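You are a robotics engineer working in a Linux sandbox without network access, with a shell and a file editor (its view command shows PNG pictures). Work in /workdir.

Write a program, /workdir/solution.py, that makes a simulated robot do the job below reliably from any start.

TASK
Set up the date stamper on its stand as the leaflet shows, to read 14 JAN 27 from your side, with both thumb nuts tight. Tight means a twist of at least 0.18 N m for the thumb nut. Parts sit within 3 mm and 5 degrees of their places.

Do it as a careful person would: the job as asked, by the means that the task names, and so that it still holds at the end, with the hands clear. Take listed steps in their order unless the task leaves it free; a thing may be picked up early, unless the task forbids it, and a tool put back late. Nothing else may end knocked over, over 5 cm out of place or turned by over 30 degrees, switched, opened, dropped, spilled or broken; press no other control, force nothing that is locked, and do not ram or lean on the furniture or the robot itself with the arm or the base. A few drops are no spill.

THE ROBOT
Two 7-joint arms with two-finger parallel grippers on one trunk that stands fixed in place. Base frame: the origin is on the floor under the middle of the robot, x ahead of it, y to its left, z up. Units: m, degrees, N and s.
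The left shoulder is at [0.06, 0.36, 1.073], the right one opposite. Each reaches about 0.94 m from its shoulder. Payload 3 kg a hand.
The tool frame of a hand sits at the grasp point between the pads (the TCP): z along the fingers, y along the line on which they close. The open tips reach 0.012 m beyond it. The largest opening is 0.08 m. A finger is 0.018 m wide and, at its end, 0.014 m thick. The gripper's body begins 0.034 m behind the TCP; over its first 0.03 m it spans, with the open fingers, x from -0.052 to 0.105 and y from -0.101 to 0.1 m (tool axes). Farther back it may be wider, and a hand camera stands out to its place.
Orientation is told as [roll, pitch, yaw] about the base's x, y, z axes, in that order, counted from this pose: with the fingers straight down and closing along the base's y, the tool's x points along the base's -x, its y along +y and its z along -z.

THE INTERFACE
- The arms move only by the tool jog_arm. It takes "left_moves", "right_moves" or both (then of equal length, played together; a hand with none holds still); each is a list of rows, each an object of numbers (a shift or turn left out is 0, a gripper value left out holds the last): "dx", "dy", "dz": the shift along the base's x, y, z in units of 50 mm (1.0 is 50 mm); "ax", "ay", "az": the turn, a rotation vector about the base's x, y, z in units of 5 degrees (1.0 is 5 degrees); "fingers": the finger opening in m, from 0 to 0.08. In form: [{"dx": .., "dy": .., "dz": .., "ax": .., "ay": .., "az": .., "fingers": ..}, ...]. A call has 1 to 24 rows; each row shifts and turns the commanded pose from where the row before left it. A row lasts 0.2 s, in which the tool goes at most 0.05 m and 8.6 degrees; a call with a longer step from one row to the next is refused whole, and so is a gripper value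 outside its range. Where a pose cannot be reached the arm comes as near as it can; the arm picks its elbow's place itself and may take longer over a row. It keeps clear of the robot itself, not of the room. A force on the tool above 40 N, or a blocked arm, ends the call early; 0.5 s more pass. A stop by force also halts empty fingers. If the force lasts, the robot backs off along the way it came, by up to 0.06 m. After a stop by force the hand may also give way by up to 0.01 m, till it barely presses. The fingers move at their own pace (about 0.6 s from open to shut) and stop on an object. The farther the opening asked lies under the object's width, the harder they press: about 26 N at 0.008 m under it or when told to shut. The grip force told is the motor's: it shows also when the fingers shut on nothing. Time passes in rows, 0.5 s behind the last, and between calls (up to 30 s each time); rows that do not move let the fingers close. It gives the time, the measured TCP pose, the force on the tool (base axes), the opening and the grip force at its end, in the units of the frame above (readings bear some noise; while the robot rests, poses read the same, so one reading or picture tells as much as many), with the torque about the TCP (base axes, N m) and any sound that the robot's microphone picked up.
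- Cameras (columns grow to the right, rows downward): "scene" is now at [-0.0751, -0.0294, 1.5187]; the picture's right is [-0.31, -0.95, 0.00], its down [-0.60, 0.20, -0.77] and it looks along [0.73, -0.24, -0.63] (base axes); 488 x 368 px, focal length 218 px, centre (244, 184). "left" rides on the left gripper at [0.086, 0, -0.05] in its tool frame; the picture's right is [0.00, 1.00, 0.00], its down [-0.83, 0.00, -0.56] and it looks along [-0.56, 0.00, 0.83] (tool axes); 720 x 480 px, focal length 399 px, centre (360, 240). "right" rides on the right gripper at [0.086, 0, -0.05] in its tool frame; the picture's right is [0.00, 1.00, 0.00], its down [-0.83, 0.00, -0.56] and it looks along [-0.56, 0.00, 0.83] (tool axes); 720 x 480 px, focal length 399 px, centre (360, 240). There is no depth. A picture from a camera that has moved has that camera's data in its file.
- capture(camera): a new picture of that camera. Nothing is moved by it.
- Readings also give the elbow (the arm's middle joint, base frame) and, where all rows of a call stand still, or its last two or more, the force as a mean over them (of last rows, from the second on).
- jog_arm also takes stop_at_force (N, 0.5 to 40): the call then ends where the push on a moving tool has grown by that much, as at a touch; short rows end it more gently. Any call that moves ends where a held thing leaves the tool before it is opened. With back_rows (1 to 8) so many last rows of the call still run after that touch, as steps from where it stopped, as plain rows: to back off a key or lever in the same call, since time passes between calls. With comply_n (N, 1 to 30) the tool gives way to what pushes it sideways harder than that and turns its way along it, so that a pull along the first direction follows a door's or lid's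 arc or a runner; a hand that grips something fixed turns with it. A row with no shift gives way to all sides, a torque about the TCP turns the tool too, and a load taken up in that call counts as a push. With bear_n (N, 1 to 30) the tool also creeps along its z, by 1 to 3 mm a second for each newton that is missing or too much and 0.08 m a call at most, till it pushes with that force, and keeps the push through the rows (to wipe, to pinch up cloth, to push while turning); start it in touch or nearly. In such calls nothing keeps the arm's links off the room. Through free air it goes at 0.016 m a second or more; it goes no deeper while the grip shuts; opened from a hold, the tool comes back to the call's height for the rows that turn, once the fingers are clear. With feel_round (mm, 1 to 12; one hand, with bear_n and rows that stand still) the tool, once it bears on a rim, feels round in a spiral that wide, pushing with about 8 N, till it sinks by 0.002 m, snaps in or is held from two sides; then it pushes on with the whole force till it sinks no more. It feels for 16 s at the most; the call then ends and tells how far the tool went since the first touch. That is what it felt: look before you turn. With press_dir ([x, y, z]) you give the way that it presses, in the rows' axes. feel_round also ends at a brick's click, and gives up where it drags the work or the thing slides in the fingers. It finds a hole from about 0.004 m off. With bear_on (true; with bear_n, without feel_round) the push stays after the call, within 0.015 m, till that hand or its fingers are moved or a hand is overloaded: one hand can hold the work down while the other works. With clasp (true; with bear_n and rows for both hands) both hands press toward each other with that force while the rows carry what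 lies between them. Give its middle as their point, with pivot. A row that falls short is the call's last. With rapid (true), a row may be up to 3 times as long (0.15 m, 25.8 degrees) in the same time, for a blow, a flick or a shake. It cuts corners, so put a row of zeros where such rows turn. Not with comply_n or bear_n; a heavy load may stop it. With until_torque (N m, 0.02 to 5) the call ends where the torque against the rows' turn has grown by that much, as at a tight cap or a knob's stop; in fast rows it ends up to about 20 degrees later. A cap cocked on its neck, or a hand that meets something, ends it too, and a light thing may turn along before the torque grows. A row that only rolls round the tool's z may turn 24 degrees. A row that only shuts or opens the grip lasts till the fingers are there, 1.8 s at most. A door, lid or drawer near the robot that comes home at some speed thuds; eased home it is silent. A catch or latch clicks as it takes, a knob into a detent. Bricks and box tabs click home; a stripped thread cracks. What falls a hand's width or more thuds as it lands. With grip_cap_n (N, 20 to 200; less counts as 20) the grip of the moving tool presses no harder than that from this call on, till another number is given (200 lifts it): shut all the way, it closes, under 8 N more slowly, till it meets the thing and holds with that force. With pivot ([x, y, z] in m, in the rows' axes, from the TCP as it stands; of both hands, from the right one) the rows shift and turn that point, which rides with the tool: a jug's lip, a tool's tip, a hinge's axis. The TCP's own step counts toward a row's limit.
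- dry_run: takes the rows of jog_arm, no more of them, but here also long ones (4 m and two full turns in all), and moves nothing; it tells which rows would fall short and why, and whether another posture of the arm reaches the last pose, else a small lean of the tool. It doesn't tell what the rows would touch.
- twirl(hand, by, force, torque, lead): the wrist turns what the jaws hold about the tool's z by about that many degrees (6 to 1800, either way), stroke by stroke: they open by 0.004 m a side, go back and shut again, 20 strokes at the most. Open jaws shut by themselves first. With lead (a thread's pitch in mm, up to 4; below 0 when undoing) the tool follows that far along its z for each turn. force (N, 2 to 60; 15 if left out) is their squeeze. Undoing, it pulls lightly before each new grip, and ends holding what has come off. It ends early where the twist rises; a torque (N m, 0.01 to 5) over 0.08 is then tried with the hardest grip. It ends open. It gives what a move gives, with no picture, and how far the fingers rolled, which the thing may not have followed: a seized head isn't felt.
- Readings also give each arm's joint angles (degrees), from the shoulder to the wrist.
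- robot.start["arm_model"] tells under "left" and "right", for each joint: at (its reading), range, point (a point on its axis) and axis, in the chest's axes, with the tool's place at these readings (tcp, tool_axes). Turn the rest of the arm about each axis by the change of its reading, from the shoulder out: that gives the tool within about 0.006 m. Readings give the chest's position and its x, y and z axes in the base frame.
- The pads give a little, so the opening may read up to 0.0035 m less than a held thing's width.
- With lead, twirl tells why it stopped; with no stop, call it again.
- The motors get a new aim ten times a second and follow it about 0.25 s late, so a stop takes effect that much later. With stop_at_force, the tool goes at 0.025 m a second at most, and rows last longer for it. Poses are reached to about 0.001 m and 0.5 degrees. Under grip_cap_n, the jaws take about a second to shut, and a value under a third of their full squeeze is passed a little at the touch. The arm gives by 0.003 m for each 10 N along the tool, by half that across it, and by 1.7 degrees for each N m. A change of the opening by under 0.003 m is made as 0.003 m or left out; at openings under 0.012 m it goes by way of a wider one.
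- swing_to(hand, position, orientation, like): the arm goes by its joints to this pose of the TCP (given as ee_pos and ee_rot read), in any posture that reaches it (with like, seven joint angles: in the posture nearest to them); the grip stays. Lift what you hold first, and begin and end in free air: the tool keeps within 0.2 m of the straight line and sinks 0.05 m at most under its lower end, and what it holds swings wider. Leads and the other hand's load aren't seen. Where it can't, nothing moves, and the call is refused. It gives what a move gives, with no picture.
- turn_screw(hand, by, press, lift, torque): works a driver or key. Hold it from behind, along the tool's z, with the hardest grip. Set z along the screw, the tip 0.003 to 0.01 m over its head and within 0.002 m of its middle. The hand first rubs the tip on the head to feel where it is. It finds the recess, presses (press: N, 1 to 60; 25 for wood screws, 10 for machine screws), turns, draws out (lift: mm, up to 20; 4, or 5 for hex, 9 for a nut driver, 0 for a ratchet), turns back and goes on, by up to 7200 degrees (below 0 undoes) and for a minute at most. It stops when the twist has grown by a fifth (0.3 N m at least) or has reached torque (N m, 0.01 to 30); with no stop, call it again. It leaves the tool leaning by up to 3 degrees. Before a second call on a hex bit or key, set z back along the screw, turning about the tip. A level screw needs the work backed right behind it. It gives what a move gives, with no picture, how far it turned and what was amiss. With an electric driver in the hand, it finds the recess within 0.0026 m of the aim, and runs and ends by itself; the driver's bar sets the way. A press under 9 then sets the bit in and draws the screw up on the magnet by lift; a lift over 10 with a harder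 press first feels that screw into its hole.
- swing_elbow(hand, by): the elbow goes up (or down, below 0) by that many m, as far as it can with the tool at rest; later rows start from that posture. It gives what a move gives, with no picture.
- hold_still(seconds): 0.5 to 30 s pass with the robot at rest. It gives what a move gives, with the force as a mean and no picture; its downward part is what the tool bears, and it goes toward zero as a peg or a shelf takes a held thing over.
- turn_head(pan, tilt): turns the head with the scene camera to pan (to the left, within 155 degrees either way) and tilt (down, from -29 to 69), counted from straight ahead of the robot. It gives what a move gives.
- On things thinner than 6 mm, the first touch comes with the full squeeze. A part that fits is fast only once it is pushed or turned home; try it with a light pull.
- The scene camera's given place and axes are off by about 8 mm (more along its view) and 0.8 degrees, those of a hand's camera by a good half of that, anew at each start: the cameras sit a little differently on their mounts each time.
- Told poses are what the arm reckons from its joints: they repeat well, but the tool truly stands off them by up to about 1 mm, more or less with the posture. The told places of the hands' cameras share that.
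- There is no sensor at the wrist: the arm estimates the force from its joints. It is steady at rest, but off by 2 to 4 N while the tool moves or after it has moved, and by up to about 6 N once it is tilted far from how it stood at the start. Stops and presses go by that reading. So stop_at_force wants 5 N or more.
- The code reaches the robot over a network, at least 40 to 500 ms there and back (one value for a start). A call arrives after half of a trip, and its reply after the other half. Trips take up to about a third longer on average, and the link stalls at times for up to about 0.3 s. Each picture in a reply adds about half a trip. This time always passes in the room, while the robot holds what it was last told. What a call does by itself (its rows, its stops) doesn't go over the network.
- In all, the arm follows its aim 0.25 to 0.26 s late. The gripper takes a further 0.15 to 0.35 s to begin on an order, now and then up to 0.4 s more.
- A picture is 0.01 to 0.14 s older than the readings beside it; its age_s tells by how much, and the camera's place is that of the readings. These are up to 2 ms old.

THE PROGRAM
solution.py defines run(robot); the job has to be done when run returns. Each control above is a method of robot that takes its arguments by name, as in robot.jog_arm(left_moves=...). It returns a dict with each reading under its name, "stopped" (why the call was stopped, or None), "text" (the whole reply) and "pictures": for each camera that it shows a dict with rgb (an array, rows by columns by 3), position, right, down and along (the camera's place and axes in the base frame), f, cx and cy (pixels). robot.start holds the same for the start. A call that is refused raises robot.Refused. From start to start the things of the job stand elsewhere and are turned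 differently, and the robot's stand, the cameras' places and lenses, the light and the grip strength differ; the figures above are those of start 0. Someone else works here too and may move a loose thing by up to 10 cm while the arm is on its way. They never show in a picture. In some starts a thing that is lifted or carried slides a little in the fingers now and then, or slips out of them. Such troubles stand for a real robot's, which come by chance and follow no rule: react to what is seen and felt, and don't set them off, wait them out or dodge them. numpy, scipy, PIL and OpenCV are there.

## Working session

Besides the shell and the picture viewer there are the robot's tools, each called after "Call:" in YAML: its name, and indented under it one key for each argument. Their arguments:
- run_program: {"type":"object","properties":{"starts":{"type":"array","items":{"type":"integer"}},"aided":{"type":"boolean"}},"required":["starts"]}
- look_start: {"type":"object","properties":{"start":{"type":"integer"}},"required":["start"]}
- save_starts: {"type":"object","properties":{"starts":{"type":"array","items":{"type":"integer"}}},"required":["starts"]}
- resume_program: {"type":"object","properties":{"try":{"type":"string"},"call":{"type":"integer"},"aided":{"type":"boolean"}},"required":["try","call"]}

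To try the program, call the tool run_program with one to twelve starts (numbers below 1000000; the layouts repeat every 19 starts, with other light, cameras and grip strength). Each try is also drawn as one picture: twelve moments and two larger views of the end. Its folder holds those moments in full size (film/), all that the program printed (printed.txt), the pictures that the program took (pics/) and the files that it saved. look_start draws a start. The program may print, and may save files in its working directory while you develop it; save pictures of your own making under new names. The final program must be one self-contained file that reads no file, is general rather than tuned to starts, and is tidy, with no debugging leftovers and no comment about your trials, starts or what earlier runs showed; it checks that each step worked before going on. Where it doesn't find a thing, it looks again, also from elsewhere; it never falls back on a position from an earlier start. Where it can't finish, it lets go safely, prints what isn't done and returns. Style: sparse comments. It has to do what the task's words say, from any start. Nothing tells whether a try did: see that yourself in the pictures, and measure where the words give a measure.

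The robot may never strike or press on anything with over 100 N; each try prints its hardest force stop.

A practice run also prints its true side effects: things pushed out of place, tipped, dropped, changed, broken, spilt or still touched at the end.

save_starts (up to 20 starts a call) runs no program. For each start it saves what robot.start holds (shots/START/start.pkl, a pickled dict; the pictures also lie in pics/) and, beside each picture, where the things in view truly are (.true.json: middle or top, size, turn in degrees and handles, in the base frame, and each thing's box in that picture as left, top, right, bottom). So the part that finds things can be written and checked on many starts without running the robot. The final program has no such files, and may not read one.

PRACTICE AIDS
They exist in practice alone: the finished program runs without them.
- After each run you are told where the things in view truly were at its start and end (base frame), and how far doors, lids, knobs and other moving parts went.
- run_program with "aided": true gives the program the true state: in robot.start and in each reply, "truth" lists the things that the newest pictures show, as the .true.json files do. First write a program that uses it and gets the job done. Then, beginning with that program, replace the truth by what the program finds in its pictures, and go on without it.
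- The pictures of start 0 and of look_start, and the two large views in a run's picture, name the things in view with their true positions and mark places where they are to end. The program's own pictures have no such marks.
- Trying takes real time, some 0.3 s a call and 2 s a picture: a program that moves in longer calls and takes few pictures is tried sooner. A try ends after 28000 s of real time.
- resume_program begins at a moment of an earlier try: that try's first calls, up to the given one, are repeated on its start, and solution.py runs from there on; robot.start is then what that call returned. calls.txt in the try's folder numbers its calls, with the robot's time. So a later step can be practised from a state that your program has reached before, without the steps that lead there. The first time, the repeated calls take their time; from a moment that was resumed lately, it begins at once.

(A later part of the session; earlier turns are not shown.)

```bash
cd /workdir; cat work/src/c_fit.py; cat work/layouts.txt
```

```text
# ---------------------------------------------------------------- pictures and edge fitting

TOOL_DOWN = pose(pitch=180)
CAMERA_MOUNT = pose((0.086, 0, -0.05), roll=-34.29, yaw=90)


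class View:
    """A hand camera's picture. `mount` is shared with the hand, so that calibrating it corrects all views."""

    def __init__(self, picture, tool, mount, opening):
        self.rgb = np.asarray(picture['rgb'])
        self.image = cv2.GaussianBlur(self.rgb.astype(np.float32), (0, 0), 0.6)
        self.f = picture['f']
        self.centre = np.array([picture['cx'], picture['cy']]) - 0.5
        self.size = np.array(self.rgb.shape[1::-1])
        self.tool, self.mount, self.opening = tool, mount, opening
        self.held = []
        grey = self.rgb.mean(2).astype(np.float32)
        self.grain = max(0.5, 1.5 * float(np.median(abs(grey - cv2.blur(grey, (5, 5))))))

    @property
    def camera(self):
        return self.tool @ self.mount

    @property
    def eye(self):
        return self.camera[:3, 3]

    def pixels(self, seen):
        return self.centre + self.f * seen[..., :2] / np.maximum(seen[..., 2:], 1e-3)

    def project(self, points):
        return self.pixels(apply(inverse(self.camera), points))

    def inside(self, uv, margin=2):
        return ((uv >= margin) & (uv <= self.size - 1 - margin)).all(-1)

    def sample(self, uv, image=None):
        flat = uv.reshape(-1, *uv.shape[-2:]) if uv.ndim > 2 else uv[None]
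        out = cv2.remap(self.image if image is None else image, flat.astype(np.float32), None, cv2.INTER_LINEAR,
                        borderMode=cv2.BORDER_REPLICATE)
        return out.reshape(uv.shape[:-1] + out.shape[2:])

    def own_bodies(self):
        return [(shape, self.tool @ T) for shape, T in finger_bodies(self.opening) + self.held]

    def visible(self, points, bodies):
        eye = self.eye
        keep = self.inside(self.project(points))
        for shape, T in bodies:
            back = inverse(T)
            local, local_eye = apply(back, points), apply(back, eye)
            ray = unit(local - local_eye)
            near = keep & (np.linalg.norm(np.cross(ray, shape.middle - local_eye), axis=1) < shape.radius + MM)
            if near.any():
                keep[near] = ~shape.hides(local[near], local_eye)
        return keep


class Edges:
    """The visible edges of a body in a view, and the picture's edges that lie near them."""

    def __init__(self, view, shape, T, others=()):
        self.view = view
        edges = shape.outline(apply(inverse(T), view.eye))
        edges = edges[view.visible(apply(T, edges[:, :3]), [(shape, T), *others])]
        self.points, self.along = edges[:, :3], edges[:, 3:]

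    def search(self, to_camera, reach):
        view = self.view
        self.uv = view.pixels(apply(to_camera, self.points))
        along = unit(view.pixels(apply(to_camera, self.points + 0.1 * MM * self.along)) - self.uv)
        self.normal = along[:, ::-1] * (-1, 1)
        self.offsets = np.zeros((len(self.uv), 1))
        self.weights = np.zeros((len(self.uv), 1))
        if not len(self.uv):
            return self
        across = np.arange(-int(reach) - 2, int(reach) + 3.0)
        uv = (self.uv[:, None, None] + np.arange(-3, 4.0, 1.5)[:, None, None] * along[:, None, None]
              + across[:, None] * self.normal[:, None, None])
        profile = view.sample(uv).mean(1)
        slope = np.linalg.norm(profile[:, 2:] - profile[:, :-2], axis=2) / (2 * np.sqrt(3))
        a, b, c = slope[:, :-2], slope[:, 1:-1], slope[:, 2:]
        self.offsets = across[2:-2] + np.clip(0.5 * (a - c) / np.minimum(a - 2 * b + c, -1e-6), -0.5, 0.5)
        strength = np.maximum(b - 0.3 * view.grain - 0.3, 0)
        self.weights = np.where((b >= a) & (b > c), strength / (strength + 1.5 + 0.02 * profile.mean(2)[:, 2:-2]), 0)
        return self

    def match(self, to_camera, width):
        """Per edge point: the distance in pixels from its likeliest picture edge, and that edge's weight."""
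        moved = ((self.view.pixels(apply(to_camera, self.points)) - self.uv) * self.normal).sum(1)
        errors = moved[:, None] - self.offsets
        weights = self.weights * np.exp(-0.5 * (errors / width) ** 2)
        rows, best = np.arange(len(moved)), weights.argmax(1)
        return errors[rows, best], weights[rows, best]

    def jacobian(self, to_camera):
        """How the errors change with the twelve entries of to_camera."""
        seen = apply(to_camera, self.points)
        g = np.c_[self.normal, -(self.normal * seen[:, :2]).sum(1) / seen[:, 2]] * self.view.f / seen[:, 2:]
        return (g[:, :, None] * np.c_[self.points, np.ones(len(seen))][:, None]).reshape(-1, 12)


def align(edge_sets, transforms, x, spreads, widths):
    """Moves x until the edges, placed in their cameras by transforms(x), lie on the pictures' edges.

    spreads tell how far each unknown is expected to lie from zero."""
    x = np.array(x, float)
    stiffness = 1 / np.square(spreads)
    for width in widths:
        for edges, T in zip(edge_sets, transforms(x)):
            edges.search(T, 2.5 * width + 1)
        for _ in range(3):
            now = np.array(transforms(x))
            change = np.array([np.array(transforms(x + 0.01 * e)) - now for e in np.eye(len(x))]) / 0.01
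            H, g = np.diag(stiffness), stiffness * x
            for k, edges in enumerate(edge_sets):
                errors, weights = edges.match(now[k], width)
                J = edges.jacobian(now[k]) @ change[:, k, :3].reshape(-1, 12).T
                weights = weights / max(width, 1.0) ** 2
                H, g = H + (J.T * weights) @ J, g + J.T @ (weights * errors)
            x -= np.linalg.solve(H, g)
    return x

--- 0 [0.6022, 0.0019, 1.0543] [0.0, 0.0, 0.0] [0.4133, -0.3421, 1.022] [-0.1, 0.0, 0.0] [-18.3, 39.3] [0.0, -0.0003, 1.0729] 399.2 217.7
    stamp stand [0.744, -0.331, 0.747] [0.19, 0.08, 0.035] -93.0 0
    type frame [0.605, -0.297, 0.752] [0.15, 0.04, 0.044] -98.0 0
    month block [0.589, -0.167, 0.745] [0.031, 0.021, 0.031] 14.0 0
    day block [0.79, -0.163, 0.745] [0.022, 0.021, 0.031] 52.0 0
    year block [0.633, 0.037, 0.745] [0.022, 0.021, 0.031] 150.0 0
    stamp handle [0.751, -0.576, 0.757] [0.15, 0.032, 0.054] -56.0 0
    thumb nut [0.619, -0.559, 0.736] [0.026, 0.026, 0.013] 52.0 0
    thumb nut [0.626, -0.442, 0.736] [0.026, 0.026, 0.013] -9.0 0
    year block [0.672, -0.04, 0.753] [0.022, 0.021, 0.031] -90.0 0
    month block [0.727, -0.095, 0.753] [0.031, 0.021, 0.031] -90.0 0
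    day block [0.672, -0.15, 0.753] [0.022, 0.021, 0.031] -90.0 0
    type board [0.7, -0.095, 0.734] [0.17, 0.115, 0.008] -90.0 0
    timer knob [0.74, 0.12, 0.738] [0.024, 0.024, 0.016] -55.0 0
    pressing arm [0.625, 0.196, 0.751] [0.242, 0.026, 0.042] -90.0 0
    hinge pin [0.749, 0.21, 0.755] [0.016, 0.064, 0.016] -90.0 9
    pin rest [0.749, 0.21, 0.743] [0.04, 0.075, 0.027] -90.0 0
--- 1 [0.5366, -0.022, 1.0572] [-0.1, 0.0, 0.0] [0.4298, -0.3693, 1.0476] [0.1, 0.0, -0.2] [-10.4, 43.3] [0.0001, -0.0002, 1.073] 399.2 215.6
    stamp stand [0.769, -0.331, 0.747] [0.19, 0.08, 0.035] -97.0 0
    type frame [0.622, -0.281, 0.752] [0.15, 0.04, 0.044] -67.0 0
    month block [0.737, -0.147, 0.753] [0.031, 0.021, 0.031] -8.0 0
    day block [0.802, 0.042, 0.745] [0.022, 0.021, 0.031] -13.0 0
    year block [0.588, -0.113, 0.745] [0.022, 0.021, 0.031] 10.0 0
    stamp handle [0.741, -0.625, 0.757] [0.15, 0.032, 0.054] -45.0 0
    thumb nut [0.657, -0.393, 0.736] [0.026, 0.026, 0.013] -105.0 0
    thumb nut [0.725, -0.469, 0.736] [0.026, 0.026, 0.013] -35.0 0
    year block [0.673, -0.04, 0.753] [0.022, 0.021, 0.031] -90.0 0
    day block [0.673, -0.15, 0.753] [0.022, 0.021, 0.031] -90.0 0
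    month block [0.728, -0.095, 0.753] [0.031, 0.021, 0.031] -90.0 0
    type board [0.7, -0.095, 0.734] [0.17, 0.115, 0.008] -90.0 0
    pressing arm [0.625, 0.196, 0.751] [0.242, 0.026, 0.042] -90.0 0
    timer knob [0.74, 0.12, 0.738] [0.024, 0.024, 0.016] -55.0 0
    hinge pin [0.749, 0.21, 0.755] [0.016, 0.064, 0.016] -90.0 9
    pin rest [0.749, 0.21, 0.743] [0.04, 0.075, 0.027] -90.0 0
--- 2 [0.5224, 0.1097, 1.0404] [0.0, 0.0, 0.0] [0.5604, -0.4166, 1.0814] [-0.1, -0.1, 0.2] [-17.4, 43.0] [-0.0001, 0.0001, 1.0731] 399.2 194.6
    stamp stand [0.771, -0.296, 0.747] [0.19, 0.08, 0.035] -90.0 0
    type frame [0.578, -0.24, 0.752] [0.15, 0.04, 0.044] -95.0 0
    month block [0.868, -0.036, 0.745] [0.031, 0.021, 0.031] -104.0 0
    day block [0.65, -0.301, 0.745] [0.022, 0.021, 0.031] 41.0 0
    year block [0.768, 0.061, 0.745] [0.022, 0.021, 0.031] 70.0 0
    stamp handle [0.772, -0.541, 0.757] [0.15, 0.032, 0.054] -98.0 0
    thumb nut [0.592, -0.426, 0.736] [0.026, 0.026, 0.013] 70.0 0
    thumb nut [0.615, -0.578, 0.736] [0.026, 0.026, 0.013] -44.0 0
    pressing arm [0.625, 0.196, 0.751] [0.242, 0.026, 0.042] -90.0 0
    year block [0.672, -0.04, 0.753] [0.022, 0.021, 0.031] -90.0 0
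    timer knob [0.74, 0.12, 0.738] [0.024, 0.024, 0.016] -55.0 0
    hinge pin [0.749, 0.21, 0.755] [0.016, 0.064, 0.016] -90.0 9
    pin rest [0.749, 0.21, 0.743] [0.04, 0.075, 0.027] -90.0 0
    month block [0.727, -0.095, 0.753] [0.031, 0.021, 0.031] -90.0 0
    type board [0.7, -0.095, 0.734] [0.17, 0.115, 0.008] -90.0 0
    day block [0.672, -0.15, 0.753] [0.022, 0.021, 0.031] -90.0 0
--- 3 [0.4088, 0.0402, 1.07] [0.0, 0.0, 0.0] [0.466, -0.4837, 1.072] [0.0, 0.0, 0.0] [-11.7, 44.7] [-0.0, -0.0002, 1.0729] 399.2 195.6
    stamp stand [0.744, -0.316, 0.747] [0.19, 0.08, 0.035] -94.0 0
    type frame [0.638, -0.273, 0.752] [0.15, 0.04, 0.044] -81.0 0
    month block [0.649, -0.102, 0.753] [0.031, 0.021, 0.031] 52.0 0
    day block [0.586, -0.133, 0.745] [0.022, 0.021, 0.031] 150.0 0
    year block [0.818, -0.032, 0.745] [0.022, 0.021, 0.031] 169.0 0
    stamp handle [0.682, -0.554, 0.757] [0.15, 0.032, 0.054] 74.0 0
    thumb nut [0.618, -0.393, 0.736] [0.026, 0.026, 0.013] -85.0 0
    thumb nut [0.681, -0.675, 0.736] [0.026, 0.026, 0.013] -15.0 0
    year block [0.667, -0.036, 0.753] [0.022, 0.021, 0.031] -90.0 0
    pressing arm [0.625, 0.196, 0.751] [0.242, 0.026, 0.042] -90.0 0
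    day block [0.667, -0.146, 0.753] [0.022, 0.021, 0.031] -90.0 0
--- 4 [0.4817, 0.0575, 1.0011] [0.0, 0.0, 0.0] [0.5007, -0.3825, 0.98] [0.0, 0.0, 0.0] [-16.4, 43.1] [0.0, -0.0002, 1.0729] 399.2 184.2
    stamp stand [0.734, -0.314, 0.747] [0.19, 0.08, 0.035] -102.0 0
    type frame [0.625, -0.305, 0.752] [0.15, 0.04, 0.044] -90.0 0
    month block [0.794, -0.189, 0.745] [0.031, 0.021, 0.031] -23.0 83
    day block [0.598, -0.11, 0.745] [0.022, 0.021, 0.031] -41.0 0
    year block [0.788, 0.026, 0.745] [0.022, 0.021, 0.031] 49.0 0
    stamp handle [0.733, -0.556, 0.757] [0.15, 0.032, 0.054] -125.0 0
    thumb nut [0.572, -0.294, 0.736] [0.026, 0.026, 0.013] 39.0 0
    thumb nut [0.711, -0.448, 0.736] [0.026, 0.026, 0.013] -56.0 0
    pressing arm [0.625, 0.196, 0.751] [0.242, 0.026, 0.042] -90.0 0
    year block [0.672, -0.04, 0.753] [0.022, 0.021, 0.031] -90.0 0
    day block [0.672, -0.15, 0.753] [0.022, 0.021, 0.031] -90.0 0
    timer knob [0.74, 0.12, 0.738] [0.024, 0.024, 0.016] -55.0 0
    type board [0.7, -0.095, 0.734] [0.17, 0.115, 0.008] -90.0 0
    month block [0.727, -0.095, 0.753] [0.031, 0.021, 0.031] -90.0 0
    hinge pin [0.749, 0.21, 0.755] [0.016, 0.064, 0.016] -90.0 9
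    pin rest [0.749, 0.21, 0.743] [0.04, 0.075, 0.027] -90.0 0
--- 5 [0.4097, 0.0324, 1.0767] [0.0, 0.0, 0.1] [0.4023, -0.4499, 1.0223] [-0.1, 0.0, 0.0] [-14.8, 42.7] [0.0001, 0.0, 1.0728] 399.2 201.9
    stamp stand [0.766, -0.354, 0.747] [0.19, 0.08, 0.035] -88.0 0
    type frame [0.625, -0.323, 0.752] [0.15, 0.04, 0.044] -97.0 0
    month block [0.646, 0.024, 0.745] [0.031, 0.021, 0.031] 113.0 0
    day block [0.788, -0.072, 0.745] [0.022, 0.021, 0.031] -88.0 0
    year block [0.789, -0.204, 0.745] [0.022, 0.021, 0.031] -137.0 0
    stamp handle [0.71, -0.638, 0.757] [0.15, 0.032, 0.054] -94.0 0
    thumb nut [0.663, -0.463, 0.736] [0.026, 0.026, 0.013] 103.0 0
    thumb nut [0.59, -0.493, 0.736] [0.026, 0.026, 0.013] 165.0 0
    year block [0.672, -0.04, 0.753] [0.022, 0.021, 0.031] -90.0 0
    pressing arm [0.625, 0.196, 0.751] [0.242, 0.026, 0.042] -90.0 0
--- 6 [0.59, 0.0236, 0.9902] [0.0, 0.0, 0.0] [0.4564, -0.4928, 1.0059] [0.0, 0.0, 0.0] [-20.2, 44.3] [-0.0, -0.0, 1.0729] 399.2 211.0
    stamp stand [0.741, -0.374, 0.747] [0.19, 0.08, 0.035] 110.0 0
    type frame [0.601, -0.338, 0.752] [0.15, 0.04, 0.044] -86.0 0
    month block [0.602, -0.222, 0.745] [0.031, 0.021, 0.031] 36.0 0
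    day block [0.796, -0.111, 0.745] [0.022, 0.021, 0.031] -160.0 0
    year block [0.612, -0.084, 0.745] [0.022, 0.021, 0.031] -131.0 0
    stamp handle [0.765, -0.688, 0.757] [0.15, 0.032, 0.054] 138.0 0
    thumb nut [0.644, -0.551, 0.736] [0.026, 0.026, 0.013] -89.0 0
    thumb nut [0.598, -0.5, 0.736] [0.026, 0.026, 0.013] 168.0 0
    year block [0.672, -0.09, 0.753] [0.022, 0.021, 0.031] -90.0 0
    pressing arm [0.625, 0.146, 0.751] [0.242, 0.026, 0.042] -90.0 0
    timer knob [0.74, 0.07, 0.738] [0.024, 0.024, 0.016] -55.0 0
    hinge pin [0.749, 0.16, 0.755] [0.016, 0.064, 0.016] -90.0 9
    month block [0.727, -0.145, 0.753] [0.031, 0.021, 0.031] -90.0 0
    type board [0.7, -0.145, 0.734] [0.17, 0.115, 0.008] -90.0 0
    pin rest [0.749, 0.16, 0.743] [0.04, 0.075, 0.027] -90.0 0
    day block [0.672, -0.2, 0.753] [0.022, 0.021, 0.031] -90.0 0
--- 7 [0.5326, 0.056, 0.9865] [0.0, 0.0, 0.0] [0.4533, -0.451, 1.01] [0.0, -0.2, -0.2] [-14.9, 43.9] [-0.0001, -0.0, 1.0729] 399.2 216.0
    stamp stand [0.736, -0.358, 0.747] [0.19, 0.08, 0.035] -78.0 0
    type frame [0.606, -0.346, 0.752] [0.15, 0.04, 0.044] 78.0 0
    month block [0.806, -0.029, 0.745] [0.031, 0.021, 0.031] -29.0 0
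    day block [0.62, -0.075, 0.745] [0.022, 0.021, 0.031] 91.0 0
    year block [0.614, -0.135, 0.745] [0.022, 0.021, 0.031] -16.0 0
    stamp handle [0.717, -0.657, 0.757] [0.15, 0.032, 0.054] 17.0 0
    thumb nut [0.581, -0.482, 0.736] [0.026, 0.026, 0.013] -7.0 0
    thumb nut [0.675, -0.506, 0.736] [0.026, 0.026, 0.013] -169.0 0
    year block [0.672, -0.04, 0.753] [0.022, 0.021, 0.031] -90.0 0
    pressing arm [0.625, 0.196, 0.751] [0.242, 0.026, 0.042] -90.0 0
    timer knob [0.74, 0.12, 0.738] [0.024, 0.024, 0.016] -55.0 0
    month block [0.727, -0.095, 0.753] [0.031, 0.021, 0.031] -90.0 0
    type board [0.7, -0.095, 0.734] [0.17, 0.115, 0.008] -90.0 0
    day block [0.672, -0.15, 0.753] [0.022, 0.021, 0.031] -90.0 0
    hinge pin [0.749, 0.21, 0.755] [0.016, 0.064, 0.016] -90.0 9
    pin rest [0.749, 0.21, 0.743] [0.04, 0.075, 0.027] -90.0 0
--- 8 [0.4799, 0.073, 1.0365] [-0.1, -0.1, 0.1] [0.3852, -0.3715, 1.0781] [-0.1, 0.0, 0.0] [-17.6, 43.9] [-0.0001, -0.0, 1.0729] 399.2 204.9
    stamp stand [0.733, -0.363, 0.747] [0.19, 0.08, 0.035] -70.0 0
    type frame [0.613, -0.284, 0.752] [0.15, 0.04, 0.044] -89.0 0
    month block [0.777, -0.078, 0.745] [0.031, 0.021, 0.031] 79.0 0
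    day block [0.672, -0.23, 0.745] [0.022, 0.021, 0.031] 8.0 0
    year block [0.776, 0.036, 0.745] [0.022, 0.021, 0.031] 36.0 0
    stamp handle [0.768, -0.63, 0.757] [0.15, 0.032, 0.054] -166.0 0
    thumb nut [0.699, -0.51, 0.736] [0.026, 0.026, 0.013] 44.0 0
    thumb nut [0.749, -0.542, 0.736] [0.026, 0.026, 0.013] 77.0 0
    pressing arm [0.625, 0.196, 0.751] [0.242, 0.026, 0.042] -90.0 0
    year block [0.672, -0.04, 0.753] [0.022, 0.021, 0.031] -90.0 0
    timer knob [0.74, 0.12, 0.738] [0.024, 0.024, 0.016] -55.0 0
    day block [0.672, -0.15, 0.753] [0.022, 0.021, 0.031] -90.0 0
    hinge pin [0.749, 0.21, 0.755] [0.016, 0.064, 0.016] -90.0 9
    type board [0.7, -0.095, 0.734] [0.17, 0.115, 0.008] -90.0 0
    month block [0.727, -0.095, 0.753] [0.031, 0.021, 0.031] -90.0 0
    pin rest [0.749, 0.21, 0.743] [0.04, 0.075, 0.027] -90.0 0
--- 9 [0.6428, 0.0039, 1.0539] [0.0, 0.0, 0.0] [0.4124, -0.3846, 1.0793] [0.1, 0.0, 0.0] [-14.7, 37.7] [0.0001, 0.0001, 1.0732] 399.2 195.0
    stamp stand [0.771, -0.293, 0.747] [0.19, 0.08, 0.035] -95.0 0
    type frame [0.671, -0.336, 0.752] [0.15, 0.04, 0.044] 97.0 0
    month block [0.585, -0.183, 0.745] [0.031, 0.021, 0.031] 141.0 0
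    day block [0.744, 0.014, 0.753] [0.022, 0.021, 0.031] -46.0 0
    year block [0.845, -0.049, 0.745] [0.022, 0.021, 0.031] -169.0 0
    stamp handle [0.744, -0.57, 0.757] [0.15, 0.032, 0.054] -80.0 0
    thumb nut [0.737, -0.428, 0.736] [0.026, 0.026, 0.013] -130.0 0
    thumb nut [0.67, -0.615, 0.736] [0.026, 0.026, 0.013] -60.0 0
    year block [0.666, -0.028, 0.753] [0.022, 0.021, 0.031] -80.0 0
    month block [0.729, -0.073, 0.753] [0.031, 0.021, 0.031] -80.0 0
    day block [0.685, -0.137, 0.753] [0.022, 0.021, 0.031] -80.0 0
    type board [0.702, -0.078, 0.734] [0.17, 0.115, 0.008] -80.0 0
    timer knob [0.74, 0.12, 0.738] [0.024, 0.024, 0.016] -55.0 0
    pressing arm [0.625, 0.196, 0.751] [0.242, 0.026, 0.042] -90.0 0
    hinge pin [0.749, 0.21, 0.755] [0.016, 0.064, 0.016] -90.0 9
    pin rest [0.749, 0.21, 0.743] [0.04, 0.075, 0.027] -90.0 0
--- 10 [0.6468, 0.0327, 1.0289] [0.0, 0.0, 0.0] [0.4644, -0.4424, 1.0624] [0.0, -0.1, 0.0] [-20.2, 45.7] [-0.0001, 0.0, 1.073] 399.2 243.1
    stamp stand [0.731, -0.31, 0.747] [0.19, 0.08, 0.035] -73.0 0
    type frame [0.621, -0.318, 0.752] [0.15, 0.04, 0.044] -83.0 0
    month block [0.822, 0.018, 0.745] [0.031, 0.021, 0.031] -44.0 0
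    day block [0.624, 0.025, 0.745] [0.022, 0.021, 0.031] 102.0 0
    year block [0.596, -0.174, 0.745] [0.022, 0.021, 0.031] -136.0 0
    stamp handle [0.73, -0.57, 0.757] [0.15, 0.032, 0.054] -67.0 0
    thumb nut [0.641, -0.52, 0.736] [0.026, 0.026, 0.013] -57.0 0
    thumb nut [0.609, -0.574, 0.736] [0.026, 0.026, 0.013] 176.0 0
    year block [0.672, -0.04, 0.753] [0.022, 0.021, 0.031] -90.0 0
    month block [0.727, -0.095, 0.753] [0.031, 0.021, 0.031] -90.0 0
    timer knob [0.74, 0.12, 0.738] [0.024, 0.024, 0.016] -55.0 0
    type board [0.7, -0.095, 0.734] [0.17, 0.115, 0.008] -90.0 0
    pressing arm [0.625, 0.196, 0.751] [0.242, 0.026, 0.042] -90.0 0
    day block [0.672, -0.15, 0.753] [0.022, 0.021, 0.031] -90.0 0
    hinge pin [0.749, 0.21, 0.755] [0.016, 0.064, 0.016] -90.0 9
    pin rest [0.749, 0.21, 0.743] [0.04, 0.075, 0.027] -90.0 0
--- 11 [0.4797, 0.0724, 1.0436] [0.0, 0.0, 0.0] [0.4586, -0.4423, 0.9887] [-0.1, -0.1, 0.1] [-12.4, 43.2] [-0.0, -0.0001, 1.073] 399.2 243.2
    stamp stand [0.737, -0.348, 0.747] [0.19, 0.08, 0.035] -67.0 0
    type frame [0.617, -0.273, 0.752] [0.15, 0.04, 0.044] -95.0 0
    month block [0.678, 0.081, 0.745] [0.031, 0.021, 0.031] -139.0 0
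    day block [0.819, -0.035, 0.745] [0.022, 0.021, 0.031] 169.0 0
    year block [0.803, -0.138, 0.745] [0.022, 0.021, 0.031] -44.0 0
    stamp handle [0.814, -0.645, 0.757] [0.15, 0.032, 0.054] -136.0 0
    thumb nut [0.729, -0.491, 0.736] [0.026, 0.026, 0.013] -16.0 0
    thumb nut [0.744, -0.543, 0.736] [0.026, 0.026, 0.013] 50.0 0
    pressing arm [0.625, 0.196, 0.751] [0.242, 0.026, 0.042] -90.0 0
    year block [0.672, -0.04, 0.753] [0.022, 0.021, 0.031] -90.0 0
    timer knob [0.74, 0.12, 0.738] [0.024, 0.024, 0.016] -55.0 0
    day block [0.672, -0.15, 0.753] [0.022, 0.021, 0.031] -90.0 0
    hinge pin [0.749, 0.21, 0.755] [0.016, 0.064, 0.016] -90.0 9
    type board [0.7, -0.095, 0.734] [0.17, 0.115, 0.008] -90.0 0
    month block [0.727, -0.095, 0.753] [0.031, 0.021, 0.031] -90.0 0
    pin rest [0.749, 0.21, 0.743] [0.04, 0.075, 0.027] -90.0 0
--- 12 [0.6381, -0.0203, 1.0639] [0.0, 0.1, 0.0] [0.3951, -0.4618, 1.0783] [0.0, 0.1, 0.0] [-18.8, 42.2] [0.0, 0.0002, 1.0731] 399.2 246.7
    stamp stand [0.82, -0.373, 0.747] [0.19, 0.08, 0.035] -84.0 0
    type frame [0.684, -0.413, 0.752] [0.15, 0.04, 0.044] -86.0 0
    month block [0.742, -0.384, 0.745] [0.031, 0.021, 0.031] 85.0 0
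    day block [0.677, -0.307, 0.745] [0.022, 0.021, 0.031] -145.0 0
    year block [0.643, -0.103, 0.745] [0.022, 0.021, 0.031] -58.0 0
    stamp handle [0.687, -0.694, 0.757] [0.15, 0.032, 0.054] 97.0 0
    thumb nut [0.733, -0.272, 0.736] [0.026, 0.026, 0.013] -170.0 0
    thumb nut [0.628, -0.522, 0.736] [0.026, 0.026, 0.013] -159.0 0
    year block [0.722, -0.09, 0.753] [0.022, 0.021, 0.031] -90.0 0
    pressing arm [0.675, 0.146, 0.751] [0.242, 0.026, 0.042] -90.0 0
    month block [0.777, -0.145, 0.753] [0.031, 0.021, 0.031] -90.0 0
    day block [0.722, -0.2, 0.753] [0.022, 0.021, 0.031] -90.0 0
    type board [0.75, -0.145, 0.734] [0.17, 0.115, 0.008] -90.0 0
    timer knob [0.79, 0.07, 0.738] [0.024, 0.024, 0.016] -55.0 0
    hinge pin [0.799, 0.16, 0.755] [0.016, 0.064, 0.016] -90.0 9
    pin rest [0.799, 0.16, 0.743] [0.04, 0.075, 0.027] -90.0 0
--- 13 [0.4825, 0.0498, 1.0188] [0.0, -0.1, -0.1] [0.4285, -0.3702, 1.0016] [0.0, -0.1, 0.1] [-11.1, 44.6] [0.0001, -0.0, 1.0729] 399.2 184.4
    stamp stand [0.673, -0.345, 0.747] [0.19, 0.08, 0.035] -82.0 0
    type frame [0.735, -0.584, 0.752] [0.15, 0.04, 0.044] 149.0 0
    month block [0.789, -0.225, 0.745] [0.031, 0.021, 0.031] -101.0 0
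    day block [0.819, 0.001, 0.745] [0.022, 0.021, 0.031] -151.0 0
    year block [0.823, -0.121, 0.745] [0.022, 0.021, 0.031] -142.0 0
    stamp handle [0.765, -0.401, 0.757] [0.15, 0.032, 0.054] -96.0 0
    thumb nut [0.588, -0.256, 0.736] [0.026, 0.026, 0.013] -93.0 0
    thumb nut [0.696, -0.696, 0.736] [0.026, 0.026, 0.013] -37.0 0
    pressing arm [0.625, 0.146, 0.751] [0.242, 0.026, 0.042] -90.0 0
    year block [0.672, -0.09, 0.753] [0.022, 0.021, 0.031] -90.0 0
    timer knob [0.74, 0.07, 0.738] [0.024, 0.024, 0.016] -55.0 0
    hinge pin [0.749, 0.16, 0.755] [0.016, 0.064, 0.016] -90.0 9
    day block [0.672, -0.2, 0.753] [0.022, 0.021, 0.031] -90.0 0
    pin rest [0.749, 0.16, 0.743] [0.04, 0.075, 0.027] -90.0 0
    type board [0.7, -0.145, 0.734] [0.17, 0.115, 0.008] -90.0 0
    month block [0.727, -0.145, 0.753] [0.031, 0.021, 0.031] -90.0 0
--- 14 [0.6111, 0.025, 1.0035] [0.0, 0.0, 0.0] [0.4944, -0.3584, 0.9779] [0.0, 0.0, -0.1] [-22.9, 45.4] [-0.0001, 0.0, 1.0731] 399.2 188.9
    stamp stand [0.756, -0.347, 0.747] [0.19, 0.08, 0.035] -98.0 0
    type frame [0.635, -0.381, 0.752] [0.15, 0.04, 0.044] 118.0 0
    month block [0.603, -0.062, 0.745] [0.031, 0.021, 0.031] 9.0 0
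    day block [0.836, -0.016, 0.745] [0.022, 0.021, 0.031] -11.0 0
    year block [0.8, -0.194, 0.745] [0.022, 0.021, 0.031] 137.0 0
    stamp handle [0.634, -0.537, 0.757] [0.15, 0.032, 0.054] -40.0 0
    thumb nut [0.603, -0.219, 0.736] [0.026, 0.026, 0.013] 19.0 0
    thumb nut [0.688, -0.657, 0.736] [0.026, 0.026, 0.013] -53.0 0
    year block [0.672, -0.04, 0.753] [0.022, 0.021, 0.031] -90.0 0
    month block [0.727, -0.095, 0.753] [0.031, 0.021, 0.031] -90.0 0
    type board [0.7, -0.095, 0.734] [0.17, 0.115, 0.008] -90.0 0
    pressing arm [0.625, 0.196, 0.751] [0.242, 0.026, 0.042] -90.0 0
    day block [0.672, -0.15, 0.753] [0.022, 0.021, 0.031] -90.0 0
    timer knob [0.74, 0.12, 0.738] [0.024, 0.024, 0.016] -55.0 0
    hinge pin [0.749, 0.21, 0.755] [0.016, 0.064, 0.016] -90.0 9
    pin rest [0.749, 0.21, 0.743] [0.04, 0.075, 0.027] -90.0 0
--- 15 [0.5576, 0.0353, 1.0737] [0.0, -0.1, 0.0] [0.5458, -0.4203, 1.0813] [0.0, 0.0, 0.0] [-14.5, 42.9] [-0.0002, -0.0, 1.0728] 399.2 200.4
    stamp stand [0.768, -0.326, 0.747] [0.19, 0.08, 0.035] -90.0 0
    type frame [0.6, -0.367, 0.752] [0.15, 0.04, 0.044] -91.0 0
    month block [0.855, 0.009, 0.745] [0.031, 0.021, 0.031] 9.0 0
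    day block [0.781, -0.166, 0.745] [0.022, 0.021, 0.031] 146.0 0
    year block [0.661, -0.251, 0.745] [0.022, 0.021, 0.031] -59.0 0
    stamp handle [0.692, -0.635, 0.757] [0.15, 0.032, 0.054] 89.0 0
    thumb nut [0.679, -0.373, 0.736] [0.026, 0.026, 0.013] 9.0 0
    thumb nut [0.769, -0.49, 0.736] [0.026, 0.026, 0.013] -19.0 0
    year block [0.672, -0.04, 0.753] [0.022, 0.021, 0.031] -90.0 0
    pressing arm [0.625, 0.196, 0.751] [0.242, 0.026, 0.042] -90.0 0
    month block [0.727, -0.095, 0.753] [0.031, 0.021, 0.031] -90.0 0
    day block [0.672, -0.15, 0.753] [0.022, 0.021, 0.031] -90.0 0
    type board [0.7, -0.095, 0.734] [0.17, 0.115, 0.008] -90.0 0
    timer knob [0.74, 0.12, 0.738] [0.024, 0.024, 0.016] -55.0 0
    hinge pin [0.749, 0.21, 0.755] [0.016, 0.064, 0.016] -90.0 9
    pin rest [0.749, 0.21, 0.743] [0.04, 0.075, 0.027] -90.0 0
--- 16 [0.669, 0.0249, 1.0215] [0.0, 0.0, 0.0] [0.4183, -0.3663, 1.0722] [0.0, 0.1, 0.0] [-16.8, 43.4] [-0.0001, -0.0001, 1.073] 399.2 215.7
    stamp stand [0.751, -0.354, 0.747] [0.19, 0.08, 0.035] -87.0 0
    type frame [0.64, -0.333, 0.752] [0.15, 0.04, 0.044] 114.0 0
    month block [0.713, 0.037, 0.753] [0.031, 0.021, 0.031] 99.0 0
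    day block [0.747, -0.159, 0.745] [0.022, 0.021, 0.031] 179.0 0
    year block [0.69, -0.176, 0.745] [0.022, 0.021, 0.031] -54.0 0
    stamp handle [0.913, -0.577, 0.757] [0.15, 0.032, 0.054] -118.0 0
    thumb nut [0.625, -0.476, 0.736] [0.026, 0.026, 0.013] -84.0 0
    thumb nut [0.708, -0.523, 0.736] [0.026, 0.026, 0.013] -63.0 0
    year block [0.665, 0.003, 0.753] [0.022, 0.021, 0.031] -82.0 0
    month block [0.727, -0.043, 0.753] [0.031, 0.021, 0.031] -82.0 0
    day block [0.681, -0.106, 0.753] [0.022, 0.021, 0.031] -82.0 0
    type board [0.7, -0.047, 0.734] [0.17, 0.115, 0.008] -82.0 0
    timer knob [0.74, 0.12, 0.738] [0.024, 0.024, 0.016] -55.0 0
    pressing arm [0.625, 0.196, 0.751] [0.242, 0.026, 0.042] -90.0 0
    hinge pin [0.749, 0.21, 0.755] [0.016, 0.064, 0.016] -90.0 9
    pin rest [0.749, 0.21, 0.743] [0.04, 0.075, 0.027] -90.0 0
--- 17 [0.5189, 0.0147, 1.0422] [0.1, 0.0, 0.0] [0.4123, -0.5302, 1.0014] [0.1, 0.0, 0.0] [-17.2, 45.0] [-0.0, 0.0001, 1.0727] 399.2 235.3
    stamp stand [0.673, -0.436, 0.747] [0.19, 0.08, 0.035] 83.0 0
    type frame [0.589, -0.185, 0.752] [0.15, 0.04, 0.044] 76.0 0
    month block [0.84, -0.006, 0.745] [0.031, 0.021, 0.031] -70.0 0
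    day block [0.595, -0.019, 0.745] [0.022, 0.021, 0.031] -55.0 0
    year block [0.703, -0.263, 0.745] [0.022, 0.021, 0.031] 17.0 0
    stamp handle [0.84, -0.553, 0.757] [0.15, 0.032, 0.054] -6.0 0
    thumb nut [0.589, -0.506, 0.736] [0.026, 0.026, 0.013] 154.0 0
    thumb nut [0.692, -0.653, 0.736] [0.026, 0.026, 0.013] -111.0 0
    year block [0.672, -0.04, 0.753] [0.022, 0.021, 0.031] -90.0 0
    pressing arm [0.625, 0.196, 0.751] [0.242, 0.026, 0.042] -90.0 0
    day block [0.672, -0.15, 0.753] [0.022, 0.021, 0.031] -90.0 0
    month block [0.727, -0.095, 0.753] [0.031, 0.021, 0.031] -90.0 0
    type board [0.7, -0.095, 0.734] [0.17, 0.115, 0.008] -90.0 0
    timer knob [0.74, 0.12, 0.738] [0.024, 0.024, 0.016] -55.0 0
    hinge pin [0.749, 0.21, 0.755] [0.016, 0.064, 0.016] -90.0 9
    pin rest [0.749, 0.21, 0.743] [0.04, 0.075, 0.027] -90.0 0
--- 18 [0.5457, 0.0097, 1.0776] [0.0, 0.0, 0.0] [0.4139, -0.3853, 1.0791] [0.0, 0.0, 0.0] [-12.7, 42.9] [-0.0, -0.0, 1.0732] 399.2 200.1
    stamp stand [0.776, -0.299, 0.747] [0.19, 0.08, 0.035] -92.0 0
    type frame [0.633, -0.271, 0.752] [0.15, 0.04, 0.044] 165.0 0
    month block [0.831, -0.019, 0.745] [0.031, 0.021, 0.031] 101.0 0
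    day block [0.594, -0.081, 0.745] [0.022, 0.021, 0.031] 94.0 0
    year block [0.681, -0.056, 0.753] [0.022, 0.021, 0.031] -86.0 0
    stamp handle [0.709, -0.641, 0.757] [0.15, 0.032, 0.054] 28.0 0
    thumb nut [0.611, -0.411, 0.736] [0.026, 0.026, 0.013] -31.0 0
    thumb nut [0.734, -0.44, 0.736] [0.026, 0.026, 0.013] 51.0 0
    year block [0.663, -0.011, 0.753] [0.022, 0.021, 0.031] -88.0 0
    day block [0.667, -0.121, 0.753] [0.022, 0.021, 0.031] -88.0 0
    month block [0.72, -0.065, 0.753] [0.031, 0.021, 0.031] -88.0 0
    type board [0.693, -0.065, 0.734] [0.17, 0.115, 0.008] -88.0 0
    pressing arm [0.625, 0.196, 0.751] [0.242, 0.026, 0.042] -90.0 0
    timer knob [0.74, 0.12, 0.738] [0.024, 0.024, 0.016] -55.0 0
    hinge pin [0.749, 0.21, 0.755] [0.016, 0.064, 0.016] -90.0 9
    pin rest [0.749, 0.21, 0.743] [0.04, 0.075, 0.027] -90.0 0
```

```bash
cd /workdir; cat work/measure.py; echo ------; cat work/fing.py; echo ------; cat work/base.py; echo -----; cat work/u.py; echo ----; cat solution.py | tail -60
```

```text
from u import *
exec(open('src/a_geom.py').read()); exec(open('src/c_fit.py').read())
np.set_printoptions(precision=2,suppress=True,linewidth=170)
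FING=Shape([(-9,9,0,14,-8,12),(-12,12,8,30,-36,-8)])
def finger_bodies(w): return [(FING,pose((0,w/2-0.001,0))),(FING,pose((0,-w/2+0.001,0),yaw=180))]
def mkview(d,mount,w=0.08):
    T=np.eye(4); T[:3,:3]=d['R']; T[:3,3]=d['p']
    return View(d['pic'],T,mount,w)
def draw(view,sets,crop=None,s=3,gain=1,flip=True):
    uv=np.vstack([e.uv for e in sets])
    lo=np.maximum(uv.min(0)-10,0).astype(int); hi=np.minimum(uv.max(0)+10,view.size).astype(int)
    s=min(s,700/(hi-lo).max())
    im=np.clip(cv2.resize(view.rgb[lo[1]:hi[1],lo[0]:hi[0]],None,fx=s,fy=s,interpolation=cv2.INTER_CUBIC)*float(gain),0,255).astype(np.uint8)
    for e in sets:
        w=(e.weights*np.exp(-0.5*e.offsets**2)).max(1)
        for p,wi in zip(e.uv,w):
            q=((p-lo+0.5)*s-0.5)*16
            cv2.circle(im,(int(q[0]),int(q[1])),14,(0,255,0) if wi>0.25 else (255,0,255),-1,cv2.LINE_AA,4)
    return im[::-1,::-1] if flip else im
def mirror(bs): return list(bs)+[(-b[1],-b[0],*b[2:]) for b in bs]
def frame(L=75,W=20,H=14,py=8,pm=13,p0=19.5,p1=36.5,sx=60,sr=3,sh=44):
    return Shape([(-L,L,py,W,0,H),(-L,L,-W,-py,0,H)]+mirror([(pm,p0,-py,py,0,H),(p1,L,-py,py,0,H)]),[(s*sx,0,[(sr,H),(sr,sh)]) for s in (-1,1)],[(s*sx,0,sh,sr-0.5) for s in (-1,1)])
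def block(hx=15.5,hy=10.5,sx=12.5,sy=7.5,zh=18,H=31,z0=1.5):
    return Shape([(-hx,hx,-hy,hy,zh,H),(-sx,sx,-sy,sy,z0,zh)],step=1.5)
def stand(L=95,W=40,z0=2,z1=20,x0=53,x1=76.5,x2=81,y0=21.5,y1=26,zf=27,H=35):
    return Shape([(-L,L,-W,W,z0,z1)]+mirror([(x0,x2,-y1,y1,z1,zf),(x0,x2,y0,y1,zf,H),(x0,x2,-y1,-y0,zf,H),(x1,x2,-y0,y0,zf,H)]))
def handle(L=75,W=13,H=5,hx=60,hr=3.6,r0=9.5,r1=7,z1=12,z2=20,r3=14,z3=31,r4=16,z4=45,r5=14.5,z5=50,r6=8,z6=53.3):
    return Shape([(-L,L,-W,W,0,H)],[(0,0,[(r0,H),(r1,z1),(r1,z2),(r3,z3),(r4,z4),(r5,z5),(r6,z6)])],[(s*hx,0,H,hr) for s in (-1,1)]+[(0,0,H,r0)])
def nut(r=12.8,z0=4,H=13,hr=3.2,br=6):
    return Shape([],[(0,0,[(r,z0),(r,H)]),(0,0,[(br,0),(br,z0)])],[(0,0,H,r),(0,0,z0,r),(0,0,H,hr)],step=1.5)
import inspect
def defaults(fn): return {k:v.default for k,v in inspect.signature(fn).parameters.items()}
def joint(views,mount,objs,iters=(4,3,2,1.5,1,1,0.8,0.8),fixed=()):
    # objs: [fn, dims, T]; unknown: mount 6, table z, per view 6, per object 3 + dims
    m0=CAMERA_MOUNT; tools=[v.tool.copy() for v in views]
    names=[[k for k in o[1] if (o[0].__name__,k) not in fixed] for o in objs]
    x=np.zeros(7+6*len(views)+sum(3+len(n) for n in names)); x[:3]=(mount[:3,3]-m0[:3,3])/MM
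    sp=np.r_[[8]*3,[.5]*3,0.5,np.tile([.35]*3+[.1]*3,len(views)),np.concatenate([np.r_[[5,5,3],[2]*len(n)] for n in names])]
    offs=7+6*len(views)+np.cumsum([0]+[3+len(n) for n in names])
    def cam(x,i): return nudged(tools[i],x[7+6*i:13+6*i])@nudged(m0,x[:6])
    def body(x,j): o=offs[j]; return nudged(objs[j][2],[x[o],x[o+1],x[6],0,0,x[o+2]])
    def dims(x,j): d=dict(objs[j][1]); d.update({k:d[k]+x[offs[j]+3+a] for a,k in enumerate(names[j])}); return d
    for width in iters:
        mount[:]=nudged(m0,x[:6]); H=np.diag(1/sp**2); g=x/sp**2; out={}
        shapes=[o[0](**dims(x,j)) for j,o in enumerate(objs)]
        pert=[[o[0](**dims(x+0.003*np.eye(len(x))[offs[j]+3+a],j)) for a in range(len(names[j]))] for j,o in enumerate(objs)]
        for i,v in enumerate(views):
            v.tool=nudged(tools[i],x[7+6*i:13+6*i])
            for j in range(len(objs)):
                T=body(x,j); eye=apply(inverse(T),v.eye)
                if np.linalg.norm(eye)>0.36: continue
                full=shapes[j].outline(eye)
                keep=v.visible(apply(T,full[:,:3]),[(shapes[k],body(x,k)) for k in range(len(objs))]+v.own_bodies())
                if keep.sum()<20: continue
                e=Edges.__new__(Edges); e.view=v; e.points=full[keep,:3]; e.along=full[keep,3:]
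                TC=inverse(v.camera)@T; e.search(TC,2.5*width+1); err,w=e.match(TC,width); out[i,j]=e
                J12=e.jacobian(TC); J=np.zeros((len(err),len(x)))
                for a in [*range(7),*range(7+6*i,13+6*i),*range(offs[j],offs[j]+3)]:
                    y=x.copy(); y[a]+=0.01
                    J[:,a]=J12@((inverse(cam(y,i))@body(y,j)-TC)[:3].ravel())/0.01
                for a,s in enumerate(pert[j]):
                    f2=s.outline(eye)
                    if len(f2)!=len(full): continue
                    J[:,offs[j]+3+a]=((v.pixels(apply(TC,f2[keep,:3]))-e.uv)*e.normal).sum(1)/0.003
                w=w/max(1,width)**2
                H+=(J.T*w)@J; g+=J.T@(w*err)
        x-=np.linalg.solve(H,g)*1.2
    sd=np.sqrt(np.diag(np.linalg.inv(H)))
    print('mount',x[:6],'table',x[6].round(2),'nuis',x[7:offs[0]].reshape(-1,6).std(0))
    for j,o in enumerate(objs):
        T=body(x,j); print(o[0].__name__,T[:3,3]*1000,round(heading(T[:,0]),2),{k:round(float(v),2) for k,v in dims(x,j).items()})
    return out
if __name__=='__main__':
    s=sys.argv[1]
    mount=nudged(CAMERA_MOUNT,eval(sys.argv[2])+[0,0,0])
    views=[mkview(load(f'../runs/004_start{s}/v{k:02d}.pkl'),mount,{26:0.04,27:0}.get(k,0.08)) for k in range(28)]
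    P=lambda x,y,a:pose((x,y,0.73),yaw=a)
    small=dict(defaults(block),hx=11,sx=8)
    objs=[[frame,defaults(frame),P(.605,-.297,-98)],[block,defaults(block),P(.589,-.167,14)],[stand,defaults(stand),P(.744,-.331,-93)],[handle,defaults(handle),P(.751,-.576,-56)],[nut,defaults(nut),P(.619,-.559,0)],[block,small,P(.79,-.163,52)],[block,dict(small),pose((.672,-.15,.738),yaw=-90)]]
    out=joint(views,mount,objs,iters=(5,4,3,3,2,2,1.5,1.5,1,1,1,0.8,0.8,0.8))
    sheet([draw(views[i],[out[i,j]],gain=g) for i,j,g in [(6,0,1),(5,0,1),(20,3,1),(18,2,2.5),(15,2,2.5),(12,1,1.5),(23,4,1.5),(12,6,1)]],2,'v0.png')
    pickle.dump([(v.tool,mount) for v in views],open(f'cal{s}.pkl','wb'))
------
from measure import *
from scipy.optimize import least_squares
def fshape(xf=9,xb=-9,zt=-5.7,ya=9,yb=8,zd=11,y0=0,xd=8):
    return [((xf,ya,zt+1),(xf,ya,8)),((xf-1,yb,zt),(xb+1,yb,zt)),((xb,y0+1,zt),(xb,yb-1,zt)),((xd,y0+2,zd),(xd,ya-1,zd)),((xf,y0+1,zt),(xf,yb-1,zt))]
def sets_for(view,d):
    out=[]
    for s in (1,-1):
        L=np.array(fshape(**d),float)*MM; L[...,1]=(L[...,1]+view.opening/2)*s
        e=Edges.__new__(Edges); e.view=view
        e.points=np.vstack([a+np.outer(np.linspace(0,1,12),b-a) for a,b in L]); e.along=np.vstack([np.tile(unit(b-a),(12,1)) for a,b in L])
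        out.append(e)
    return out
def views_of(s,mount): return [mkview(load(f'../runs/004_start{s}/v{k:02d}.pkl'),mount,{26:0.04,27:0}.get(k,0.0799)) for k in (19,22,25,26,27)]
def fitdims(views,d):
    names=[k for k in d if k not in('y0','xd')]
    for width in (3,2,1,0.7,0.7):
        S=[e for v in views for e in sets_for(v,d)]
        for e in S: e.search(inverse(e.view.mount),2.5*width+1)
        def res(x):
            dd=dict(d,**{k:d[k]+a for k,a in zip(names,x)}); r=[]
            for e,e2 in zip(S,[e for v in views for e in sets_for(v,dd)]):
                err,w=e.match(inverse(e.view.mount),width)
                r.append(np.sqrt(w)*(err+((e.view.pixels(apply(inverse(e.view.mount),e2.points))-e.uv)*e.normal).sum(1)))
            return np.r_[np.concatenate(r),x*0.3]
        o=least_squares(res,np.zeros(len(names)),diff_step=None); d=dict(d,**{k:round(float(d[k]+a),3) for k,a in zip(names,o.x)})
    print(d,np.sqrt(np.mean(o.fun**2)))
    return d,S
def fitmount(views,d,x=np.zeros(6)):
    S=[e for v in views for e in sets_for(v,d)]
    return align(S,lambda x:[inverse(nudged(CAMERA_MOUNT,x))]*len(S),x,[8,8,8,.4,.4,.4],(12,8,5,3,2,1,0.7))
if __name__=='__main__':
    V=views_of(19,load('cal19.pkl')[0][1]); d,S=fitdims(V,defaults(fshape))
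    print(fitmount(V,d))
    V0=views_of(0,CAMERA_MOUNT); print(fitmount(V0,d))
    if os.path.exists('cal0.pkl'): fitdims(views_of(0,load('cal0.pkl')[0][1]),d)
------
import numpy as np, cv2, pickle
from scipy.spatial.transform import Rotation as Rot

R0 = np.diag([-1.0, 1.0, -1.0])
def rpy(r, p, y):
    return Rot.from_euler('xyz', [r, p, y], degrees=True).as_matrix() @ R0

class Arm:
    def __init__(s, robot, side):
        s.r, s.side = robot, side
        s.take(robot.start)
    def take(s, rep):
        s.rep = rep
        s.p = np.array(rep[s.side + '_ee_pos'], float)
        s.R = rpy(*rep[s.side + '_ee_rot'])
        return rep
    def go(s, p=None, R=None, fingers=None, step=0.045, **kw):
        p = s.p if p is None else np.array(p, float)
        R = s.R if R is None else R
        d = p - s.p
        rv = Rot.from_matrix(R @ s.R.T).as_rotvec(degrees=True)
        n = int(max(1, np.ceil(np.linalg.norm(d) / step), np.ceil(np.linalg.norm(rv) / 8)))
        row = dict(zip(['dx','dy','dz','ax','ay','az'], map(float, np.r_[d / n / 0.05, rv / n / 5])))
        if fingers is not None: row['fingers'] = fingers
        while n > 0:
            rep = s.take(s.r.jog_arm(**{s.side + '_moves': [row] * min(n, 24)}, **kw))
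            n -= 24
            if rep['stopped']:
                print('stopped', rep['stopped']); break
        return rep
    def snap(s, name):
        rep = s.r.capture(camera=s.side)
        pic = rep['pictures'][s.side]
        pickle.dump(dict(pic=pic, p=s.p, R=s.R, truth=rep.get('truth')), open(name + '.pkl', 'wb'))
        return pic
-----
import cv2, pickle, numpy as np, glob, os, sys
def load(f): return pickle.load(open(f,'rb'))
def sheet(ims, cols, out, scale=1.0):
    ims=[cv2.resize(np.ascontiguousarray(i),None,fx=scale,fy=scale,interpolation=cv2.INTER_AREA if scale<1 else cv2.INTER_CUBIC) if scale!=1 else i for i in ims]
    h=max(i.shape[0] for i in ims); w=max(i.shape[1] for i in ims)
    ims=[np.pad(i,((0,h-i.shape[0]),(0,w-i.shape[1]),(0,0))) for i in ims]
    while len(ims)%cols: ims.append(np.zeros_like(ims[0]))
    cv2.imwrite(out,np.vstack([np.hstack(ims[r:r+cols]) for r in range(0,len(ims),cols)])[:,:,::-1])
----
import numpy as np, cv2, pickle
from scipy.spatial.transform import Rotation as Rot

R0 = np.diag([-1.0, 1.0, -1.0])
def rpy(r, p, y):
    return Rot.from_euler('xyz', [r, p, y], degrees=True).as_matrix() @ R0

class Arm:
    def __init__(s, robot, side):
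        s.r, s.side = robot, side
        s.take(robot.start)
    def take(s, rep):
        s.rep = rep
        s.p = np.array(rep[s.side + '_ee_pos'], float)
        s.R = rpy(*rep[s.side + '_ee_rot'])
        return rep
    def go(s, p=None, R=None, fingers=None, step=0.045, **kw):
        p = s.p if p is None else np.array(p, float)
        R = s.R if R is None else R
        d = p - s.p
        rv = Rot.from_matrix(R @ s.R.T).as_rotvec(degrees=True)
        n = int(max(1, np.ceil(np.linalg.norm(d) / step), np.ceil(np.linalg.norm(rv) / 8)))
        row = dict(zip(['dx','dy','dz','ax','ay','az'], map(float, np.r_[d / n / 0.05, rv / n / 5])))
        if fingers is not None: row['fingers'] = fingers
        while n > 0:
            rep = s.take(s.r.jog_arm(**{s.side + '_moves': [row] * min(n, 24)}, **kw))
            n -= 24
            if rep['stopped']:
                print('stopped', rep['stopped']); break
        return rep
    def snap(s, name):
        rep = s.r.capture(camera=s.side)
        pic = rep['pictures'][s.side]
        pickle.dump(dict(pic=pic, p=s.p, R=s.R, truth=rep.get('truth')), open(name + '.pkl', 'wb'))
        return pic

def run(robot):
    a = Arm(robot, 'right'); l = Arm(robot, 'left')
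    l.go([0.40, 0.40, 1.10]); a.take(l.rep)
    k = 0
    for x, y, z, pitch, yaw, w in [(0.60, -0.58, 0.96, 12, 0, 0.08), (0.60, -0.33, 0.96, 12, 0, 0.08), (0.60, -0.08, 0.96, 12, 0, 0.08), (0.70, -0.20, 0.96, 0, 80, 0.08),
                                (0.74, -0.08, 0.98, 0, 0, 0.08), (0.74, -0.33, 0.98, 0, 0, 0.08), (0.74, -0.58, 0.98, 0, 0, 0.08), (0.70, -0.38, 0.96, 0, -80, 0.08),
                                (0.68, -0.36, 0.86, 0, -30, 0.04), (0.68, -0.30, 0.86, 0, 70, 0.03), (0.65, -0.30, 0.86, 0, 150, 0.05)]:
        a.go([x, y, z], rpy(0, pitch, yaw), fingers=w); a.take(robot.hold_still(seconds=0.5))
        rep = robot.capture(camera='right')
        pickle.dump(dict(pic=rep['pictures']['right'], p=a.p, R=a.R, w=a.rep['right_grip_width'], truth=rep.get('truth')), open('v%02d.pkl' % k, 'wb')); k += 1
```

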